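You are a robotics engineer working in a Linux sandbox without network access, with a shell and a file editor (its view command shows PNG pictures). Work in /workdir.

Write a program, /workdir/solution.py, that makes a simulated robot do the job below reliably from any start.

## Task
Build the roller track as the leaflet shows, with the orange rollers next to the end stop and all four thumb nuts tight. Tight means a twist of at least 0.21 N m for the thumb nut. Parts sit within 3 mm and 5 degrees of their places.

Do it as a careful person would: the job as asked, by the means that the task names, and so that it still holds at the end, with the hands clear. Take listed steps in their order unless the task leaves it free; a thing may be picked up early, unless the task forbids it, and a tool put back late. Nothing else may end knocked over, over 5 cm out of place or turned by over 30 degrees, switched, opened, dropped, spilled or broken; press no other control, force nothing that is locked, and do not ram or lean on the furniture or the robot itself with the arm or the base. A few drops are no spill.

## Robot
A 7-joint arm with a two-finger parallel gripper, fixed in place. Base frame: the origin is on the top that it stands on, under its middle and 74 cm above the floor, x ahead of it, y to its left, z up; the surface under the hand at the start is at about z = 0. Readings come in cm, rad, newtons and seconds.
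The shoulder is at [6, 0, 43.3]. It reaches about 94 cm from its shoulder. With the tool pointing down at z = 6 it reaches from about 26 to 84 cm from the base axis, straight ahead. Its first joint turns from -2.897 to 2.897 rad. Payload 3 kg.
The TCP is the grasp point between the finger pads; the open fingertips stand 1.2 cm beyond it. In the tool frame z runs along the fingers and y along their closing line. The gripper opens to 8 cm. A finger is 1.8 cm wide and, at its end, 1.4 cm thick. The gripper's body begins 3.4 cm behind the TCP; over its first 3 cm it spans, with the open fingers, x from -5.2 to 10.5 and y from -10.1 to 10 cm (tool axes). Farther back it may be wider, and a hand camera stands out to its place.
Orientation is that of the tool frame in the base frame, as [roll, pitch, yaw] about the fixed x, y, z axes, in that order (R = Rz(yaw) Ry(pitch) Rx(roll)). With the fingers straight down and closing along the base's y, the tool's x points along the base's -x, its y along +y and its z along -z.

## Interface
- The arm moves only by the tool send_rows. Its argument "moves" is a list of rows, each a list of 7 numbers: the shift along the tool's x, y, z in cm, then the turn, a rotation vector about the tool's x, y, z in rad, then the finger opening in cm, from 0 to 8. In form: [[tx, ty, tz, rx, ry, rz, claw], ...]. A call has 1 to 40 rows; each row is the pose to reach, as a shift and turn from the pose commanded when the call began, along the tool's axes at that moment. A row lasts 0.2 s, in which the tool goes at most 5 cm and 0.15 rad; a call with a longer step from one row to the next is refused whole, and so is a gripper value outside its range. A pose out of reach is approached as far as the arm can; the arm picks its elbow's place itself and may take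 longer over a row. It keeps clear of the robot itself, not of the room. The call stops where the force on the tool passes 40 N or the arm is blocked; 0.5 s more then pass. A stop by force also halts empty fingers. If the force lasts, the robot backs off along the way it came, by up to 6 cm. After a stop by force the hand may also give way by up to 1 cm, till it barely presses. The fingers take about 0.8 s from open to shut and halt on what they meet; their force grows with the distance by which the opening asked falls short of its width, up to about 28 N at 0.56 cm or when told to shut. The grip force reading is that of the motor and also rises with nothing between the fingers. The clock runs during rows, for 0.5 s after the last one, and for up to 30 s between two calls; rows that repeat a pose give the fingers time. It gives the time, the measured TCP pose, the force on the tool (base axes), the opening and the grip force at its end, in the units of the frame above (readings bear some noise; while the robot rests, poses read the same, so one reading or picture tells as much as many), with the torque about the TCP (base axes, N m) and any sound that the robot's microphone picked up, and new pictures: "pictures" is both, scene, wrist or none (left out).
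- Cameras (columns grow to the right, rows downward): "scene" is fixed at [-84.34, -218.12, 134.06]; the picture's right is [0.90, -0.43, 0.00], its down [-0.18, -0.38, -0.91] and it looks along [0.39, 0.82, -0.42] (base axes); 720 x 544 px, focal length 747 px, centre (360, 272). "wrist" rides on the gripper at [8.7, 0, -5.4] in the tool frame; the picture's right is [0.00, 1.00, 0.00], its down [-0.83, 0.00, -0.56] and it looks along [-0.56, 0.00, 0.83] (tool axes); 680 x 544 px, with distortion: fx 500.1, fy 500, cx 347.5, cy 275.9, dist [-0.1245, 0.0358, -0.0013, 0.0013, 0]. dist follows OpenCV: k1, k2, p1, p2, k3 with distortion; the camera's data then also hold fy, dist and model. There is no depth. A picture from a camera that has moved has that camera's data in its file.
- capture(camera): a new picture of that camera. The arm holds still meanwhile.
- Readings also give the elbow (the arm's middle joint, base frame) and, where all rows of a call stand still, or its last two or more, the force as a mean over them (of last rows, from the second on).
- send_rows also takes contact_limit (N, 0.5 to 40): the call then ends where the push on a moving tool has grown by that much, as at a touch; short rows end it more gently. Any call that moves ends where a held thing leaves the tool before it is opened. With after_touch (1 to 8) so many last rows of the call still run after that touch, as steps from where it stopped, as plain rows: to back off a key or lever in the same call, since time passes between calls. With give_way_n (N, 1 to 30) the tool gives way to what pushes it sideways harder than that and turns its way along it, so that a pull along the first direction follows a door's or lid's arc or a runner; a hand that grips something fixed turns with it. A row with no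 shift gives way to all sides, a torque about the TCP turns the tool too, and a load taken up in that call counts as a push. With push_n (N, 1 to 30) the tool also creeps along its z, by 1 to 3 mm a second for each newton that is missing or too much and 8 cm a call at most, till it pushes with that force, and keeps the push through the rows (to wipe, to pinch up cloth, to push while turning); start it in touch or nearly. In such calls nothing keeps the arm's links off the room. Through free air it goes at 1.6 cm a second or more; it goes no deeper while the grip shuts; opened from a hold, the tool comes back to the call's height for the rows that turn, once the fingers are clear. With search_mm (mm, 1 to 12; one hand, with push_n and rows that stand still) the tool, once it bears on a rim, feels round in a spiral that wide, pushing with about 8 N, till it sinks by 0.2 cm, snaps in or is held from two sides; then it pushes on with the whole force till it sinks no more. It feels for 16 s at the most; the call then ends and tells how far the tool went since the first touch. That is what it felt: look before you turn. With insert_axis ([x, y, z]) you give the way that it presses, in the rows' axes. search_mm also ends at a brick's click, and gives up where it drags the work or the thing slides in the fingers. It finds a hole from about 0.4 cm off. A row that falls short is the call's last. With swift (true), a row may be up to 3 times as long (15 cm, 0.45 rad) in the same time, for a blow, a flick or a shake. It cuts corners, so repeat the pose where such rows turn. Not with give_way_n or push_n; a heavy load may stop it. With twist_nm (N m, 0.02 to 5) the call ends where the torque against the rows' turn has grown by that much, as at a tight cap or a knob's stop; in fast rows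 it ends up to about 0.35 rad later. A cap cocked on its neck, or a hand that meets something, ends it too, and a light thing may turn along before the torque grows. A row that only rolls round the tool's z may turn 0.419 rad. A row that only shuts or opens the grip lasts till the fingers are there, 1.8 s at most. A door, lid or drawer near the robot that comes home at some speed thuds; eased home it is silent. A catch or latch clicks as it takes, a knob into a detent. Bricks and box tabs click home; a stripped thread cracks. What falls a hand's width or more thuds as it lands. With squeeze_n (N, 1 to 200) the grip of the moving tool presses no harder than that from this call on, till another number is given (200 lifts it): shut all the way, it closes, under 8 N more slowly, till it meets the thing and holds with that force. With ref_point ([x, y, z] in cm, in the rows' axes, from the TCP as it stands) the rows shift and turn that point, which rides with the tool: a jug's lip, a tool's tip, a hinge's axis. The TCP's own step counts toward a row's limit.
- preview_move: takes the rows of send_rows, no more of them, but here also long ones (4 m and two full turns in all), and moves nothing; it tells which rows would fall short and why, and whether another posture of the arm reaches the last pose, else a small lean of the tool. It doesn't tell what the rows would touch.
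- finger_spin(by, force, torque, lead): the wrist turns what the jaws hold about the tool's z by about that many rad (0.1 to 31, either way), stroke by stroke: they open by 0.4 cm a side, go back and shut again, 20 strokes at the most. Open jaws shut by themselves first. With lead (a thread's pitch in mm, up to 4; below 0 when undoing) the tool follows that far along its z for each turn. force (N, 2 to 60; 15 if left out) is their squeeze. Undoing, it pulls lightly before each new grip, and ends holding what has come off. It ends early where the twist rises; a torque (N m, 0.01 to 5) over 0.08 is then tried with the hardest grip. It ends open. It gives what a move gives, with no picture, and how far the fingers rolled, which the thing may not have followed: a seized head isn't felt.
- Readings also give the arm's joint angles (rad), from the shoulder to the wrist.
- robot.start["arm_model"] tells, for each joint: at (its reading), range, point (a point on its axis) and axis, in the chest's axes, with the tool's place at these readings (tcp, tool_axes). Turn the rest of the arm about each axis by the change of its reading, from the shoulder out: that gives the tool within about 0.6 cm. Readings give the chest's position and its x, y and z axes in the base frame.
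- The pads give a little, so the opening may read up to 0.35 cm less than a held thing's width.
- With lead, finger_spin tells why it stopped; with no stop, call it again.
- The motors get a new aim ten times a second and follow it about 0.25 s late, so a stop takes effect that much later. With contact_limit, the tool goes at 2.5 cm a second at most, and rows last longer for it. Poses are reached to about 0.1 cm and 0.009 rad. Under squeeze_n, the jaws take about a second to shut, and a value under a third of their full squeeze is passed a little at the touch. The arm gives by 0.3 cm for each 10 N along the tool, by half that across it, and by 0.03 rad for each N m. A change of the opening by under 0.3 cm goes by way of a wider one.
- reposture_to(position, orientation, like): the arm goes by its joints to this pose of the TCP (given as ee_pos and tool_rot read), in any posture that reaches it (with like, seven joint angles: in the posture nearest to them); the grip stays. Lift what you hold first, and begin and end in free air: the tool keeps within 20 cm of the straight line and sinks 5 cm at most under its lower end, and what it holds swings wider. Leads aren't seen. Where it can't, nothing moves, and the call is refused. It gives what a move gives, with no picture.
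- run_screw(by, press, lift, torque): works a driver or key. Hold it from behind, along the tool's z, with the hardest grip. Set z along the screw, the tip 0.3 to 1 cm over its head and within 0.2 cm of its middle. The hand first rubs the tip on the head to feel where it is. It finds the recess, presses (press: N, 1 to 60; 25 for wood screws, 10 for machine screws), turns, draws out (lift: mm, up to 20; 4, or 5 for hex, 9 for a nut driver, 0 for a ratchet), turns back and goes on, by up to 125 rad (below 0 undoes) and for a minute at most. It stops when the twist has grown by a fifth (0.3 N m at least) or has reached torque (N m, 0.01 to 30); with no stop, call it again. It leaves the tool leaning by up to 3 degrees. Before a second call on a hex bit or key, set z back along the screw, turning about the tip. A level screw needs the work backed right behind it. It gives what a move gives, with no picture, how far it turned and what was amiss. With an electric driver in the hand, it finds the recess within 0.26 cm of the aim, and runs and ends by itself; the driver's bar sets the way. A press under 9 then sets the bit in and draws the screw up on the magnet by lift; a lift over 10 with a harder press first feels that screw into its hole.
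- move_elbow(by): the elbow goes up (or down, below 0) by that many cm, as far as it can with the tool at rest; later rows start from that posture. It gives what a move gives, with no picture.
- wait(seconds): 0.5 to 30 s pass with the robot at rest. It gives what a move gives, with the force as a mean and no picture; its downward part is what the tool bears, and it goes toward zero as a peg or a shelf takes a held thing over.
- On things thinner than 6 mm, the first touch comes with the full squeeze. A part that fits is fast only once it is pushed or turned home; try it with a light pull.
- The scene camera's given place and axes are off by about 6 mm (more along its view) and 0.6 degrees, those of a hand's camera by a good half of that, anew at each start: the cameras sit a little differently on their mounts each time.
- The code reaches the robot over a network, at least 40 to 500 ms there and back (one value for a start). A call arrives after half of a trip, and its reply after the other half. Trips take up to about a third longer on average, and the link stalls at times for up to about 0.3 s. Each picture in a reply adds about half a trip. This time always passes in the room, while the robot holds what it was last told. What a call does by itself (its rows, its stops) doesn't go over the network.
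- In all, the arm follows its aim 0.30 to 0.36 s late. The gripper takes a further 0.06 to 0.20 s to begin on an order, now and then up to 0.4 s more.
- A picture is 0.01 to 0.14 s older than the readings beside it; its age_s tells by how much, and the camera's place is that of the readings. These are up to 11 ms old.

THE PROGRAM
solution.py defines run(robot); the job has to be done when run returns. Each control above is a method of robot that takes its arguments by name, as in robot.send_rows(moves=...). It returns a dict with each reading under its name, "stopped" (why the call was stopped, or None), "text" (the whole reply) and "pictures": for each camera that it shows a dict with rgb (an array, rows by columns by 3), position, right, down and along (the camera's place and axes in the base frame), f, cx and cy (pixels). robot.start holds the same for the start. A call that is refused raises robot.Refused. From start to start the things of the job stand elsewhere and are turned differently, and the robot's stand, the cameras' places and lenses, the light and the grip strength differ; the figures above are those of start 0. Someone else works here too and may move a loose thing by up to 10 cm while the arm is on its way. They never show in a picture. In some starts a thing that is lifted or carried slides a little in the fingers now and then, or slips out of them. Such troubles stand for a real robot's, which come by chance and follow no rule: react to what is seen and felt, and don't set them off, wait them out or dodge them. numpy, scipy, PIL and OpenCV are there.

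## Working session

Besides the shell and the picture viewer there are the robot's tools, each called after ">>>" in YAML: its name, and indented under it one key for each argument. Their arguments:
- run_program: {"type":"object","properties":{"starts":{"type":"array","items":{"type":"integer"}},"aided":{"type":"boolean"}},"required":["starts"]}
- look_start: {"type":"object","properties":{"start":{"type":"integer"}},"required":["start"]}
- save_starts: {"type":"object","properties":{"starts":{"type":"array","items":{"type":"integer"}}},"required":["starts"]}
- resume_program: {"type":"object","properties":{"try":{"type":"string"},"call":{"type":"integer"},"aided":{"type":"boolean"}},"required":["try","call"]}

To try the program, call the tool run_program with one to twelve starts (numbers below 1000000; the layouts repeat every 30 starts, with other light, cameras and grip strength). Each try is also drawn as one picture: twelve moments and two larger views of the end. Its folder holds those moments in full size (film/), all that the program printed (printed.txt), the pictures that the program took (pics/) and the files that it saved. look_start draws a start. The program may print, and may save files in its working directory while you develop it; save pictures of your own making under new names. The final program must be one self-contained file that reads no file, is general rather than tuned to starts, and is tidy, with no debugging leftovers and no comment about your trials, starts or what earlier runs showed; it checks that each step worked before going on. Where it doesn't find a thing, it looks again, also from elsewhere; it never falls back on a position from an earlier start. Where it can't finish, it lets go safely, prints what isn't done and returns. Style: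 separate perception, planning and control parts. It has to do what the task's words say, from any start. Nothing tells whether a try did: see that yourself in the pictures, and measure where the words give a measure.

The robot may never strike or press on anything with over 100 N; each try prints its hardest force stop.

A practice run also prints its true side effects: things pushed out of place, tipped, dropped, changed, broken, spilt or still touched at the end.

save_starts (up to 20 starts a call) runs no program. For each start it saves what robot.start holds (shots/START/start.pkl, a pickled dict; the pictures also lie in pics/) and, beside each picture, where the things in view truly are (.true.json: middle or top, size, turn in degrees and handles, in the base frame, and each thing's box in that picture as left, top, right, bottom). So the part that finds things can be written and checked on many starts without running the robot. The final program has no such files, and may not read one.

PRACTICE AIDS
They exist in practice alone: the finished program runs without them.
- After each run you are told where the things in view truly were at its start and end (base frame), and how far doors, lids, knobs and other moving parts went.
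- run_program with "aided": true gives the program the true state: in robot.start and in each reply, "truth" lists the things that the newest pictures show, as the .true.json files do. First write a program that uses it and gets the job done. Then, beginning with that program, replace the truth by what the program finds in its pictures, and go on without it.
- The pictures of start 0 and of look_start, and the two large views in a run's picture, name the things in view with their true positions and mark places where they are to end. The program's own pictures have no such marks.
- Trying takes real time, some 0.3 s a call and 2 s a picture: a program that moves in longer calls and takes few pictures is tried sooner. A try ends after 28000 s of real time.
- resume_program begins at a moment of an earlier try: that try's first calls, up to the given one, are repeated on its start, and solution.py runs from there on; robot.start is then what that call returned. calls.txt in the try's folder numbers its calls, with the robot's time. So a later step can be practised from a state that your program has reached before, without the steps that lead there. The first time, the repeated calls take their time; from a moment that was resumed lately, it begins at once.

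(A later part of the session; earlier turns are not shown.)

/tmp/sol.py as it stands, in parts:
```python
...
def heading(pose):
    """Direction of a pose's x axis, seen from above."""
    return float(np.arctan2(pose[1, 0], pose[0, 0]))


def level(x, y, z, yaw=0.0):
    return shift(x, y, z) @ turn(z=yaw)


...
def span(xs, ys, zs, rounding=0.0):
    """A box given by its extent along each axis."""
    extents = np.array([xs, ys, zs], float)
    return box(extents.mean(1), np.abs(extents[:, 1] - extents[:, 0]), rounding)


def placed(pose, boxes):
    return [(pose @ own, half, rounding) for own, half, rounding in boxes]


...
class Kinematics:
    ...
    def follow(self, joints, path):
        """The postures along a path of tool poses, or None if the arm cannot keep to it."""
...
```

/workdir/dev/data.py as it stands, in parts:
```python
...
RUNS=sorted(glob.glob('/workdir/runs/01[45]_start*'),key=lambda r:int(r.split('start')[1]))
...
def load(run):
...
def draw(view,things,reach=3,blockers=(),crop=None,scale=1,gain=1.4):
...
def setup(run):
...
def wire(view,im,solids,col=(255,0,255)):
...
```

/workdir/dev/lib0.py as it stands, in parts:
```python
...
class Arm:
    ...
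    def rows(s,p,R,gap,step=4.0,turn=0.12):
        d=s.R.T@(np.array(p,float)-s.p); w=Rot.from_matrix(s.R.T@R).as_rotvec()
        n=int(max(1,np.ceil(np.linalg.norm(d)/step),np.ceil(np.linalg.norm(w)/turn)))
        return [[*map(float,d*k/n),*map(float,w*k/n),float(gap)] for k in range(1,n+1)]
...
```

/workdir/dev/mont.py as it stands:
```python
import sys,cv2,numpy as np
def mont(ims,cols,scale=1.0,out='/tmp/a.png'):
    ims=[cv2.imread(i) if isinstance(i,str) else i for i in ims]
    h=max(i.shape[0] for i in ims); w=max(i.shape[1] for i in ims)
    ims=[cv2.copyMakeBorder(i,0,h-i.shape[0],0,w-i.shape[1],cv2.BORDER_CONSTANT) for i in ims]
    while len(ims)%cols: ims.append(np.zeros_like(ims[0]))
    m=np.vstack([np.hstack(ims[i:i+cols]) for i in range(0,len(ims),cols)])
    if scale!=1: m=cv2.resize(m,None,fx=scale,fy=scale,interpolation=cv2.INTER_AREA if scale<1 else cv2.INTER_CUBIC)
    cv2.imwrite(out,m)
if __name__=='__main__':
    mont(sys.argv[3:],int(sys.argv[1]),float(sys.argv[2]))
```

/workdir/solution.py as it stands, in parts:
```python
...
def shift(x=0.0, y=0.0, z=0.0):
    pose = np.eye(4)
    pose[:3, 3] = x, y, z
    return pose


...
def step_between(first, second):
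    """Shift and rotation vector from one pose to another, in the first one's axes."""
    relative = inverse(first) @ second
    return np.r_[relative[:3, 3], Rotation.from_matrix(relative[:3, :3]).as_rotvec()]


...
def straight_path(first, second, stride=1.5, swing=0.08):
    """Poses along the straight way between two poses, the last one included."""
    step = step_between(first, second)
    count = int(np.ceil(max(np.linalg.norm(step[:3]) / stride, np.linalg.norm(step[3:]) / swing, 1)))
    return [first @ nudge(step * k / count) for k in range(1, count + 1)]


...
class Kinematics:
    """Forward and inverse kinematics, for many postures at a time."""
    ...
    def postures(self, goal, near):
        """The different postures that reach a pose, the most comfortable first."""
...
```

```bash
cd /workdir; cat > dev/exp_kin.py <<'E'
import pickle
def pose_of(o):
    P=shift(*o['ee_pos']); P[:3,:3]=Rotation.from_euler('xyz',o['tool_rot']).as_matrix(); return P
def run(robot):
    K=Kinematics(robot.start); S={'o':robot.start}; log=[]
    def line(G,gap=8.0,stride=2.0,tag=None,**kw):
        T=pose_of(S['o']); q0=np.array(S['o']['joint angles']); path=straight_path(T,G,stride,0.12); rows=[[*map(float,step_between(T,P)),gap] for P in path]
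        pv=robot.preview_move(moves=rows)
        S['o']=o=robot.send_rows(moves=rows+rows[-1:],**kw)
        log.append((tag,q0,T,G,{k:v for k,v in o.items() if k not in('pictures','truth')},pv['text']))
        return o
    def jump(G,f=None):
        qs=K.postures(G,np.array(S['o']['joint angles']))
        if f: qs=[q for q in qs if f(q)]
        q=qs[0]; q0=np.array(S['o']['joint angles']); T=pose_of(S['o'])
        try: S['o']=o=robot.reposture_to(position=G[:3,3].tolist(),orientation=Rotation.from_matrix(G[:3,:3]).as_euler('xyz').tolist(),like=q.tolist())
        except robot.Refused as e: print('refused',str(e)[:200]); return False
        log.append(('jump',q0,T,G,{k:v for k,v in o.items() if k not in('pictures','truth')},str(np.round(q,2))))
    D=pointing_down; h=np.pi/2
    bars=[t for t in robot.start['truth'] if 'bar' in t['name']]
    b=max(bars,key=lambda t:t['centre'][0]); a=np.radians(b['yaw']%180); c=np.array(b['centre'])
    for s in (18.5,16.1):
        g=c+s*np.array([np.cos(a),np.sin(a),0])
        jump(D(g[0],g[1],14,a+np.pi)); line(D(g[0],g[1],5,a+np.pi),3.4); o=line(D(g[0],g[1],1.9,a+np.pi),3.4,.6,contact_limit=8)
        f0=robot.wait(seconds=1)
        S['o']=robot.send_rows(moves=[[0,0,0,0,0,0,0]]*3)
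        line(D(g[0],g[1],6,a+np.pi),0,1); f=robot.wait(seconds=2)
        tr=[t for t in robot.capture(camera='scene')['truth'] if 'bar' in t['name']]
        print(s,f['finger_force'],np.round(np.array(f['mean force'])-f0['mean force'],2),np.round(np.array(f['torque'])-f0['torque'],2),[(t['centre'],t.get('tilt')) for t in tr if t['centre'][0]>23])
        line(D(g[0],g[1],1.9,a+np.pi),0,.6,contact_limit=8); S['o']=robot.send_rows(moves=[[0,0,0,0,0,0,3.4]]*2); line(D(g[0],g[1],14,a+np.pi),3.4)
    jump(D(40,0,14,h),lambda q:abs(q[4])<1)
    for p in [(36,0,14),(33,0,14),(31,0,14),(29,0,14),(27,0,14),(27,0,9),(27,-10,12),(40,-10,12),(40,10,12),(31.3,10,12),(31.3,-1.7,10)]: line(D(*p,h),tag='A')
    for y in (1,2,1,0,-1,0): line(D(31.3,-1.7,10,h+y*h),tag='Ar')
    line(D(36,-1.7,13,h),tag='A')
    jump(D(31.3,-1.7,12,h),lambda q:abs(q[4])>2)
    line(D(31.3,-1.7,10,h),tag='B')
    for y in (1,2,1,0,-1,0): line(D(31.3,-1.7,10,h+y*h),tag='Br')
    for p in [(27,-1.7,9),(27,10,9),(27,25,9),(27,0,12),(27,0,18),(44,0,13),(44,20,13),(31,0,13)]: line(D(*p,h),tag='C')
    print(list(S['o'].keys()))
    pickle.dump(log,open('log.pkl','wb'))
E
cat src/*.py dev/exp_kin.py > solution.py
```

```text
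(no output)
```

>>> run_program:
  starts: [30,60]
  aided: true

```text
start 30: the program ran to its end; ended at 134 s after 100 calls; force stops 0; side effects: none; picture: runs/016_start30/film.png
truly, at the start (base frame, cm): steel roller middle [40.5, 59.7, 2.4], turned -90.0 degrees; steel roller middle [40.5, 50.9, 2.4], turned -90.0 degrees; steel roller middle [40.5, 46.3, 2.4], turned -90.0 degrees; steel roller middle [40.5, 42.1, 2.4], turned -90.0 degrees; steel roller middle [40.5, -14.3, 2.4], turned -90.0 degrees; steel roller middle [40.5, -23.1, 2.4], turned -90.0 degrees; steel roller middle [40.5, -27.5, 2.4], turned -90.0 degrees; brake roller middle [40.5, 55.1, 2.4], turned -90.0 degrees; brake roller middle [40.5, -18.9, 2.4], turned -90.0 degrees; red end stop middle [25.5, -19.6, 4.4], turned 0.0 degrees; yellow guide bar middle [19.1, 6.1, 0.9], turned -90.0 degrees; yellow guide bar middle [27.3, 13.9, 0.9], turned -85.0 degrees; thumb nut middle [27.3, 67.9, 0.8], turned -112.0 degrees; thumb nut middle [27.0, 48.0, 0.8], turned 107.0 degrees; thumb nut middle [17.2, 48.5, 0.8], turned 121.0 degrees; thumb nut middle [27.9, 40.5, 0.8], turned 70.0 degrees
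truly, at the end (base frame, cm): steel roller middle [40.5, 59.7, 2.4], turned -90.0 degrees; steel roller middle [40.5, 50.9, 2.4], turned -90.0 degrees; steel roller middle [40.5, 46.3, 2.4], turned -90.0 degrees; steel roller middle [40.5, 42.1, 2.4], turned -90.0 degrees; steel roller middle [40.5, -14.3, 2.4], turned -90.0 degrees; steel roller middle [40.5, -23.1, 2.4], turned -90.0 degrees; steel roller middle [40.5, -27.5, 2.4], turned -90.0 degrees; brake roller middle [40.5, 55.1, 2.4], turned -90.0 degrees; brake roller middle [40.5, -18.9, 2.4], turned -90.0 degrees; red end stop middle [25.5, -19.6, 4.4], turned 0.0 degrees; yellow guide bar middle [19.1, 6.1, 0.9], turned -90.0 degrees; yellow guide bar middle [27.3, 14.0, 0.9], turned -85.0 degrees; thumb nut middle [27.3, 67.9, 0.8], turned -112.0 degrees; thumb nut middle [27.0, 48.0, 0.8], turned 107.0 degrees; thumb nut middle [17.2, 48.5, 0.8], turned 121.0 degrees; thumb nut middle [27.9, 40.5, 0.8], turned 70.0 degrees
18.5 35.8 [-0.1  -0.04 -1.17] [0.29 0.04 0.02] [([27.3, 14.0, 5.1], 0)]
16.1 28.4 [ 0.18  0.4  -0.23] [-0.02  0.   -0.03] [([27.3, 14.0, 0.9], 0)]
['stopped', 'text', 't', 'ee_pos', 'tool_rot', 'force', 'torque', 'finger_gap', 'finger_force', 'joint angles', 'elbow', "joints allow a turn about the tool's z of", 'chest position', 'chest axes', 'truth', 'pictures']

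start 60: the program ran to its end; ended at 149 s after 100 calls; force stops 2, the hardest at 40 N; side effects: none; picture: runs/016_start60/film.png
truly, at the start (base frame, cm): steel roller middle [40.5, 59.7, 2.4], turned -90.0 degrees; steel roller middle [40.5, 50.9, 2.4], turned -90.0 degrees; steel roller middle [40.5, 46.4, 2.4], turned -90.0 degrees; steel roller middle [40.5, 42.1, 2.4], turned -90.0 degrees; steel roller middle [40.5, -14.3, 2.4], turned -90.0 degrees; steel roller middle [40.5, -23.1, 2.4], turned -90.0 degrees; steel roller middle [40.5, -27.5, 2.4], turned -90.0 degrees; brake roller middle [40.5, 55.2, 2.4], turned -90.0 degrees; brake roller middle [40.5, -18.8, 2.4], turned -90.0 degrees; red end stop middle [25.5, -19.6, 4.4], turned 0.0 degrees; yellow guide bar middle [19.1, 6.1, 0.9], turned -90.0 degrees; yellow guide bar middle [27.3, 13.9, 0.9], turned -85.0 degrees; thumb nut middle [27.2, 67.9, 0.8], turned -112.0 degrees; thumb nut middle [27.0, 48.0, 0.8], turned 107.0 degrees; thumb nut middle [17.1, 48.5, 0.8], turned 122.0 degrees; thumb nut middle [27.9, 40.5, 0.8], turned 70.0 degrees
truly, at the end (base frame, cm): steel roller middle [40.5, 59.7, 2.4], turned -90.0 degrees; steel roller middle [40.5, 50.9, 2.4], turned -90.0 degrees; steel roller middle [40.5, 46.4, 2.4], turned -90.0 degrees; steel roller middle [40.5, 42.1, 2.4], turned -90.0 degrees; steel roller middle [40.5, -14.3, 2.4], turned -90.0 degrees; steel roller middle [40.5, -23.1, 2.4], turned -90.0 degrees; steel roller middle [40.5, -27.5, 2.4], turned -90.0 degrees; brake roller middle [40.5, 55.2, 2.4], turned -90.0 degrees; brake roller middle [40.5, -18.8, 2.4], turned -90.0 degrees; red end stop middle [25.5, -19.6, 4.4],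 turned 0.0 degrees; yellow guide bar middle [19.1, 6.1, 0.9], turned -90.0 degrees; yellow guide bar middle [27.3, 13.8, 0.9], turned -85.0 degrees; thumb nut middle [27.2, 67.9, 0.8], turned -112.0 degrees; thumb nut middle [27.0, 48.0, 0.8], turned 107.0 degrees; thumb nut middle [17.1, 48.5, 0.8], turned 122.0 degrees; thumb nut middle [27.9, 40.5, 0.8], turned 70.0 degrees
18.5 22.8 [-0.46 -0.33 -1.24] [ 0.09  0.03 -0.19] [([27.4, 14.2, 3.0], 6)]
16.1 17.6 [-0.35  0.13 -0.82] [-0.05  0.01  0.  ] [([27.3, 13.8, 0.9], 0)]
['stopped', 'text', 't', 'ee_pos', 'tool_rot', 'force', 'torque', 'finger_gap', 'finger_force', 'joint angles', 'elbow', "joints allow a turn about the tool's z of", 'chest position', 'chest axes', 'stops so far', 'truth', 'pictures']
```

```bash
cd /workdir; cat > /tmp/t3.py <<'E'
import sys; sys.path.insert(0,'dev')
from data import *
st=pickle.load(open('shots/0/start.pkl','rb'))
K=Kinematics(st)
log=pickle.load(open('runs/016_start60/log.pkl','rb'))
for tag,q0,T,G,o,pv in log:
    f=K.follow(q0,straight_path(T,G,2.0,.12)) if tag!='jump' else None
    print(tag,G[:3,3].round(1),'%.1f'%heading(G),'err',step_between(G,pose_of(o))[[0,1,2,5]],np.round(o['joint angles'],2),'' if tag=='jump' else (None if f is None else (f[-1]-o['joint angles']).round(1)[[2,4,6]]),o['stopped'] or '',pv[:60].replace('\n',' ') if 'short: []' not in pv else '')
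print(log[1][-1])
E
python /tmp/t3.py | cut -c1-230
```

```text
jump [25.7 32.3 14. ] -1.5 err [ 0.04  0.05  0.04 -0.  ] [ 1.02  0.26  0.    2.76 -0.02  0.12 -0.62]   [ 1.04  0.26 -0.01  2.76  0.03  0.13 -0.65]
None [25.7 32.3  5. ] -1.5 err [-0.   -0.2  -0.13 -0.  ] [ 1.02  0.6  -0.01  2.64 -0.03 -0.09 -0.61] [ 0.  0. -0.]  every row is in reach
None [25.7 32.3  1.9] -1.5 err [-0.    0.27  0.12  0.01] [ 1.02  0.72  0.    2.59 -0.03 -0.17 -0.6 ] [-0.  0. -0.]  every row is in reach
None [25.7 32.3  6. ] -1.5 err [-0.07 -0.22  0.07  0.  ] [ 1.01  0.56  0.    2.65 -0.04 -0.07 -0.61] [-0.  0.  0.]  every row is in reach
None [25.7 32.3  1.9] -1.5 err [ 0.09  0.05 -0.09 -0.  ] [ 1.02  0.71 -0.01  2.59 -0.04 -0.15 -0.6 ] [ 0.  0. -0.]  every row is in reach
None [25.7 32.3 14. ] -1.5 err [ 0.06  0.    0.06 -0.  ] [ 0.99  0.26  0.02  2.76 -0.05  0.12 -0.6 ] [-0.  0. -0.]  every row is in reach
jump [25.9 29.9 14. ] -1.5 err [-0.01  0.03 -0.01 -0.  ] [ 0.95  0.23  0.02  2.82 -0.05  0.09 -0.64]   [ 0.95  0.23  0.02  2.81 -0.04  0.1  -0.64]
None [25.9 29.9  5. ] -1.5 err [0.28 0.12 0.1  0.01] [ 0.99  0.6  -0.02  2.7  -0.07 -0.15 -0.61] [ 0.  0. -0.]  every row is in reach
None [25.9 29.9  1.9] -1.5 err [ 0.07  0.04 -2.46  0.01] [ 1.    0.62 -0.02  2.68 -0.06 -0.16 -0.61] [ 0. -0. -0.] stopped in row 3: the force on the tool changed by as much as was asked; the commanded pose now lies on the row's l
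None [25.9 29.9  6. ] -1.5 err [-0.09 -0.1   0.15 -0.  ] [ 0.99  0.56 -0.02  2.7  -0.07 -0.12 -0.62] [0. 0. 0.]  every row is in reach
None [25.9 29.9  1.9] -1.5 err [ 0.04 -0.15 -2.48  0.01] [ 0.99  0.62 -0.02  2.68 -0.07 -0.16 -0.61] [ 0. -0. -0.] stopped in row 5: the force on the tool passed its limit at 40 N (the readings are from after the stop); the comman
None [25.9 29.9 14. ] -1.5 err [-0.1   0.07  0.06 -0.  ] [ 0.95  0.24  0.02  2.81 -0.07  0.09 -0.62] [ 0.  0. -0.]  every row is in reach
jump [40.  0. 14.] 1.6 err [ 0.    0.   -0.02  0.  ] [ 0.35  0.22 -0.2   2.85  0.55  0.09  1.17]   [ 0.33  0.22 -0.2   2.85  0.52  0.09  1.19]
A [36.  0. 14.] 1.6 err [-0.04  0.01 -0.19 -0.  ] [ 0.27  0.17 -0.09  2.95  0.64  0.02  1.11] [ 0.  0. -0.]  every row is in reach
A [33.  0. 14.] 1.6 err [-0.11  0.    0.09 -0.  ] [ 0.12  0.16  0.11  3.02  0.77 -0.03  1.02] None  every row is in reach
A [31.  0. 14.] 1.6 err [ 0.14  0.02  0.15 -0.  ] [-0.18  0.17  0.47  3.03  1.02 -0.09  0.83] None  every row is in reach
A [29.  0. 14.] 1.6 err [ 0.03  0.05  0.08 -0.  ] [-0.49  0.23  0.82  3.01  1.38 -0.17  0.5 ] None  every row is in reach
A [27.  0. 14.] 1.6 err [ 0.04 -0.13 -0.11 -0.  ] [-1.01  0.6   1.24  3.02  1.42 -0.57  0.34] None  every row is in reach
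A [27.  0.  9.] 1.6 err [-0.05  0.45 -1.72 -0.  ] [-0.79  0.63  0.93  3.03  1.06 -0.57  0.63] None  would fall short: row 2, 3 (row 2: joint 4, 6 at its end (1 
A [ 27. -10.  12.] 1.6 err [ 0.05 -0.18  0.02 -0.  ] [-1.09  0.43  0.88  3.02  1.12 -0.36  0.21] None  every row is in reach
A [ 40. -10.  12.] 1.6 err [-0.01  0.01 -0.04 -0.  ] [ 0.14  0.34 -0.23  2.75  0.8   0.1   0.69] None  every row is in reach
A [40. 10. 12.] 1.6 err [-0.02 -0.09 -0.02  0.01] [ 0.66  0.34 -0.19  2.75  0.81  0.09  1.25] [-0.  0. -0.]  every row is in reach
A [31.3 10.  12. ] 1.6 err [-0.05  0.16  0.04  0.  ] [ 0.23  0.31  0.42  2.9   1.23 -0.13  0.98] [-0.  0. -0.]  every row is in reach
A [31.3 -1.7 10. ] 1.6 err [-0.14  0.06  0.03 -0.  ] [-0.54  0.48  0.66  2.96  0.96 -0.35  0.7 ] [-0.  -0.   0.1]  every row is in reach
Ar [31.3 -1.7 10. ] 3.1 err [-0.04  0.14 -0.05 -0.  ] [-0.26  0.38  0.28  3.04  0.38 -0.27 -0.36] None  every row is in reach
Ar [31.3 -1.7 10. ] -1.6 err [-0.12 -0.16  0.07 -0.  ] [-0.25  0.38  0.28  3.03  0.39 -0.28 -1.94] None  every row is in reach
Ar [31.3 -1.7 10. ] 3.1 err [ 0.23 -0.09 -0.08  0.  ] [-0.52  0.47  0.64  2.97  0.93 -0.35 -0.83] None  every row is in reach
Ar [31.3 -1.7 10. ] 1.6 err [-0.02  0.03  0.08 -0.  ] [-0.7   0.58  0.82  2.9   1.18 -0.45  0.46] None  every row is in reach
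Ar [31.3 -1.7 10. ] 0.0 err [ 0.01  0.03 -0.01  0.  ] [-0.83  0.69  0.93  2.87  1.27 -0.56  1.89] None  every row is in reach
Ar [31.3 -1.7 10. ] 1.6 err [ 0.07  0.03 -0.03 -0.  ] [-0.49  0.45  0.61  2.98  0.87 -0.33  0.79] None  every row is in reach
A [36.  -1.7 13. ] 1.6 err [-0.11  0.08  0.01  0.  ] [ 0.19  0.24 -0.02  2.9   0.89  0.01  0.85] [-0.  0. -0.]  every row is in reach
jump [31.3 -1.7 12. ] 1.6 err [ 0.05 -0.02 -0.03 -0.  ] [-0.11  0.37  0.28  2.68  2.35 -0.15 -0.65]   [-0.13  0.38  0.26  2.66  2.45 -0.15 -0.77]
B [31.3 -1.7 10. ] 1.6 err [ 0.02  0.   -0.01 -0.  ] [ 0.01  0.44  0.15  2.66  2.35 -0.08 -0.63] [-0.  0. -0.]  every row is in reach
Br [31.3 -1.7 10. ] 3.1 err [-0.09 -0.1   0.04  0.01] [ 0.48  0.41 -0.2   2.77  1.98  0.08 -1.68] [ 0. -0.  0.]  every row is in reach
Br [31.3 -1.7 10. ] -1.6 err [-0.07  0.1  -0.01 -0.  ] [ 0.78  0.43 -0.44  2.81  1.87  0.2  -3.08] [-0.  0. -0.]  every row is in reach
Br [31.3 -1.7 10. ] 3.1 err [-0.03 -0.12  0.04  0.  ] [ 0.46  0.41 -0.18  2.77  1.97  0.07 -1.67] [-0. -0.  0.]  every row is in reach
Br [31.3 -1.7 10. ] 1.6 err [ 0.08  0.02 -0.08 -0.  ] [ 0.05  0.43  0.13  2.66  2.34 -0.08 -0.61] [ 0.  0. -0.]  every row is in reach
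Br [31.3 -1.7 10. ] 0.0 err [ 0.04 -0.04  0.03  0.  ] [-0.02  0.45  0.14  2.62  2.52 -0.1   0.72] None  every row is in reach
Br [31.3 -1.7 10. ] 1.6 err [-0.04  0.01 -0.03 -0.  ] [ 0.4   0.4  -0.13  2.76  2.01  0.05 -0.17] [ 0. -0.  0.]  every row is in reach
C [27.  -1.7  9. ] 1.6 err [ 0.17 -0.19 -0.03  0.  ] [ 0.58  0.44 -0.27  2.81  2.29  0.15 -0.39] [ 0. -0. -0.]  every row is in reach
C [27. 10.  9.] 1.6 err [-10.81  -0.23  -0.02   0.  ] [ 0.6   0.44 -0.26  2.81  2.32  0.15 -0.39] [0.3 0.1 0.2] stopped in row 3: the force on the tool passed its limit at 40 N (the readings are from after the stop); the commanded
C [27. 25.  9.] 1.6 err [ 0.17 -0.03  0.05  0.  ] [ 0.75  0.59  0.26  2.37  2.53 -0.25 -0.01] [-0.   0.  -0.1]  every row is in reach
C [27.  0. 12.] 1.6 err [-0.35 -0.12 -0.05  0.  ] [ 0.46  0.29 -0.1   2.88  2.15  0.04 -0.22] [ 0.  0. -0.]  every row is in reach
C [27.  0. 18.] 1.6 err [0.14 0.03 0.12 0.  ] [-0.92  0.2   1.16  2.84  2.44 -0.29 -0.66] None  every row is in reach
C [44.  0. 13.] 1.6 err [ 0.02 -0.06 -0.19 -0.01] [-0.57  0.67  0.75  2.28  2.18 -0.54 -0.63] None  every row is in reach
C [44. 20. 13.] 1.6 err [ 0.07  0.14 -0.01  0.  ] [ 0.1   0.72  0.52  2.02  2.5  -0.57 -0.49] None  every row is in reach
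C [31.  0. 13.] 1.6 err [-0.08  0.19 -0.22  0.  ] [-0.2   0.35  0.42  2.69  2.35 -0.19 -0.59] [-0.1  0.  -0. ]  every row is in reach
every row is in reach
```

```bash
cd /workdir; grep -l finger_spin runs/*/calls.txt; grep -h -i -B1 -A2 "strokes" runs/*/printed.txt | cut -c1-420 | head -24; grep -h "finger_spin" runs/00[89]*/solution.py runs/01[0-2]*/solution.py | sort | uniq | cut -c1-200; grep -h "push_n" runs/*/solution.py | sort | uniq | cut -c1-220
```

```text
runs/011_start33/calls.txt
runs/011_start63/calls.txt
runs/011_start93/calls.txt
runs/012_start63/calls.txt
nut down [31.25  5.55  8.3 ] e [-0.06  0.09  0.78] r0.005 F [1.6, 0.1, -0.1] T [-0.03, -0.04, 0.0] g 2.63 26.2 t 77.5 ["stopped in row 8: the force on the tool changed by as much as was asked; the commanded pose now lies on the row's line, as far along as the tool got"]
   >> ['t: 100.5', 'ee_pos: [31.1, 5.62, 8.71]', 'tool_rot: [3.141, -0.003, 2.62]', 'force: [-1.0, -0.5, -0.8]', 'mean force: [-1.06, -0.33, 0.17]', 'torque: [-0.02, -0.05, 0.0]', 'finger_gap: 0.56', 'finger_force: 15.4', 'fingers rolled: 2.618', 'strokes: 2', 'stopped: the grip shut on nothing']
   >> ['t: 128.4', 'ee_pos: [31.17, 5.54, 9.04]', 'tool_rot: [-3.14, -0.003, 2.139]', 'force: [0.7, -0.7, 0.4]', 'torque: [0.05, 0.01, 0.02]', 'finger_gap: 0.0', 'finger_force: 20.7', 'stops so far: 1, the hardest at 40 N', 'stopped: the force on the tool passed its limit at 40 N (the readings are from after the stop); the commanded pose is now the measured one', 'fingers rolled: 6.51', 'strokes: 4']
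   >> ['t: 131.2', 'ee_pos: [31.18, 5.54, 9.05]', 'tool_rot: [-3.14, -0.003, 2.142]', 'force: [0.0, -0.4, -0.4]', 'mean force: [-0.03, -0.03, 0.48]', 'torque: [-0.01, -0.03, -0.02]', 'finger_gap: 0.0', 'finger_force: 20.5', 'stops so far: 1, the hardest at 40 N', 'fingers rolled: 0.0', 'strokes: 0', 'stopped: the jaws are shut, and hold nothing']
 [31.18  5.54 17.05] e [-0.07  0.02 -0.02] r0.000 F [-0.2, 0.7, 0.0] T [-0.02, -0.01, 0.03] g 0.0 20.2 t 134.6 ['stops so far: 1, the hardest at 40 N']
--
nut down [31.25  5.55  8.3 ] e [-0.03 -0.04  0.4 ] r0.003 F [-0.6, -0.2, -2.6] T [-0.01, -0.05, -0.02] g 2.58 32.7 t 63.5 ["stopped in row 10: the force on the tool changed by as much as was asked; the commanded pose now lies on the row's line, as far along as the tool got"]
   >> ['t: 81.2', 'ee_pos: [31.32, 5.46, 9.04]', 'tool_rot: [-3.135, 0.004, 2.229]', 'force: [0.3, 0.9, 0.0]', 'mean force: [-0.15, 0.31, -0.44]', 'torque: [0.01, -0.02, 0.0]', 'finger_gap: 4.06', 'finger_force: 0.1', 'fingers rolled: 3.002', 'strokes: 3']
   >> ['t: 150.0', 'ee_pos: [31.36, 5.54, 8.75]', 'tool_rot: [-3.136, 0.014, 0.475]', 'force: [0.3, -1.1, -0.3]', 'mean force: [0.01, 0.01, 0.47]', 'torque: [0.0, -0.01, -0.04]', 'finger_gap: 4.21', 'finger_force: 0.1', 'fingers rolled: 17.453', 'strokes: 7']
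   >> ['t: 215.9', 'ee_pos: [31.3, 5.51, 8.66]', 'tool_rot: [-3.133, 0.014, 0.468]', 'force: [0.3, 0.5, 0.0]', 'mean force: [-0.23, 0.19, -0.15]', 'torque: [-0.01, 0.03, -0.01]', 'finger_gap: 4.07', 'finger_force: 0.2', 'fingers rolled: 15.708', 'strokes: 6']
 [31.3   5.51 16.66] e [-0.2   0.11  0.06] r0.004 F [0.2, -0.5, 0.1] T [-0.03, -0.03, -0.03] g 0.0 20.9 t 217.9 
--
nut down [31.25  5.55  8.3 ] e [-0.08  0.02  0.92] r0.004 F [0.2, -0.6, -0.5] T [-0.03, -0.01, -0.03] g 2.59 41.6 t 72.1 ['stops so far: 1, the hardest at 40 N', "stopped in row 8: the force on the tool changed by as much as was asked; the commanded pose now lies on the row's line, as far along as the tool got"]
   >> ['t: 97.1', 'ee_pos: [31.23, 5.6, 9.06]', 'tool_rot: [-3.138, -0.002, 2.618]', 'force: [-1.6, -0.7, -0.9]', 'mean force: [-0.12, -0.05, -0.07]', 'torque: [0.0, 0.01, -0.02]', 'finger_gap: 0.0', 'finger_force: 0.0', 'stops so far: 1, the hardest at 40 N', 'fingers rolled: 2.618', 'strokes: 2', 'stopped: the grip shut on nothing']
   >> ['t: 99.7', 'ee_pos: [31.23, 5.59, 9.06]', 'tool_rot: [-3.138, -0.002, 2.618]', 'force: [0.7, -0.3, -0.1]', 'mean force: [0.02, 0.04, -0.08]', 'torque: [0.05, 0.0, -0.01]', 'finger_gap: 0.0', 'finger_force: 0.1', 'stops so far: 1, the hardest at 40 N', 'fingers rolled: 0.0', 'strokes: 0', 'stopped: the jaws are shut, and hold nothing']
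   >> ['t: 102.3', 'ee_pos: [31.23, 5.6, 9.06]', 'tool_rot: [-3.138, -0.002, 2.618]', 'force: [-0.7, -0.2, -0.1]', 'mean force: [0.01, -0.21, 0.05]', 'torque: [0.0, 0.01, -0.02]', 'finger_gap: 0.0', 'finger_force: 0.2', 'stops so far: 1, the hardest at 40 N', 'fingers rolled: 0.0', 'strokes: 0', 'stopped: the jaws are shut, and hold nothing']
 [31.23  5.6  17.06] e [-0.05  0.03  0.01] r0.000 F [0.4, 0.3, -0.6] T [0.02, -0.01, 0.01] g 0.0 0.0 t 105.7 ['stops so far: 1, the hardest at 40 N']
--
   >> ['t: 253.7', 'ee_pos: [31.33, 5.52, 8.71]', 'tool_rot: [-3.141, -0.01, 3.063]', 'force: [-0.9, -0.5, 0.0]', 'mean force: [0.25, 0.06, 0.12]', 'torque: [-0.02, 0.0, 0.0]', 'finger_gap: 3.96', 'finger_force: 0.0', 'joint angles: [0.141, 0.431, 0.101, 3.007, 0.136, -0.288, 0.182]', 'fingers rolled: 4.538', 'strokes: 4', 'stopped: the twist at the wrist rose to the torque asked for']
   >> ['t: 274.9', 'ee_pos: [31.2, 5.44, 8.83]', 'tool_rot: [-3.14, -0.01, 2.163]', 'force: [-0.4, 0.9, 0.2]', 'mean force: [0.32, 0.46, 0.03]', 'torque: [0.0, -0.01, 0.0]', 'finger_gap: 4.06', 'finger_force: 0.1', 'joint angles: [-0.023, 0.447, 0.326, 2.997, 0.447, -0.305, 0.826]', 'fingers rolled: 3.002', 'strokes: 3']
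   >> ['t: 276.0', 'ee_pos: [31.17, 5.52, 8.91]', 'tool_rot: [-3.14, -0.01, 2.667]', 'force: [0.5, 0.1, 0.1]', 'torque: [-0.03, 0.01, 0.01]', 'finger_gap: 4.06', 'finger_force: 0.0', 'joint angles: [0.068, 0.426, 0.206, 3.011, 0.278, -0.288, 0.464]', "joints allow a turn about the tool's z of: [2.443, -5.411]"]
grip [31.2, 5.57, 8.9] [0.65, 1.63, 1.92] [0.2, -0.13, 0.07] 2.71 33.2 None
    txt(robot.finger_spin(by=20,lead=1.0,torque=0.3)); a.shot()
    txt(robot.finger_spin(by=3,lead=1.0,torque=0.3)); a.shot()
    txt(robot.finger_spin(by=3.0,lead=1.0)); a.shot()
    txt('search',robot.send_rows(moves=[[0,0,0,0,0,0,0]]*5,push_n=8,search_mm=4)); print('bottom',a.p[2]-h); a.shot()
    txt('turn',robot.send_rows(moves=[[0,0,0,0,0,0.3*k,0] for k in range(1,12)],push_n=3)); print('bottom',a.p[2]-h)
```

```bash
cd /workdir; cat > /tmp/t4.py <<'E'
import sys; sys.path.insert(0,'dev')
from data import *
V,cal,U,st,allv=setup(RUNS[0])
def cradle(y): return placed(level(0.5,y,0),[span((s*7.2,s*8.6),(-2.3,2.3),(0,2.8)) for s in(-1,1)]+[span((-8.6,8.6),(-2.3,2.3),(0,0.5))])
hold=placed(level(-14.5,-34.05,0),[span((-1.5,1.5),(-5,5),(0,2.5))])
ims=[wire(V[k],draw(V[k],[],gain=1.7),cradle(-41.95)+cradle(-28.75)+hold) for k in('rackB','stoph','rackBh','calb0.5')]
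mont(ims,2,1.2)
E
python /tmp/t4.py
```

```text
(no output)
```

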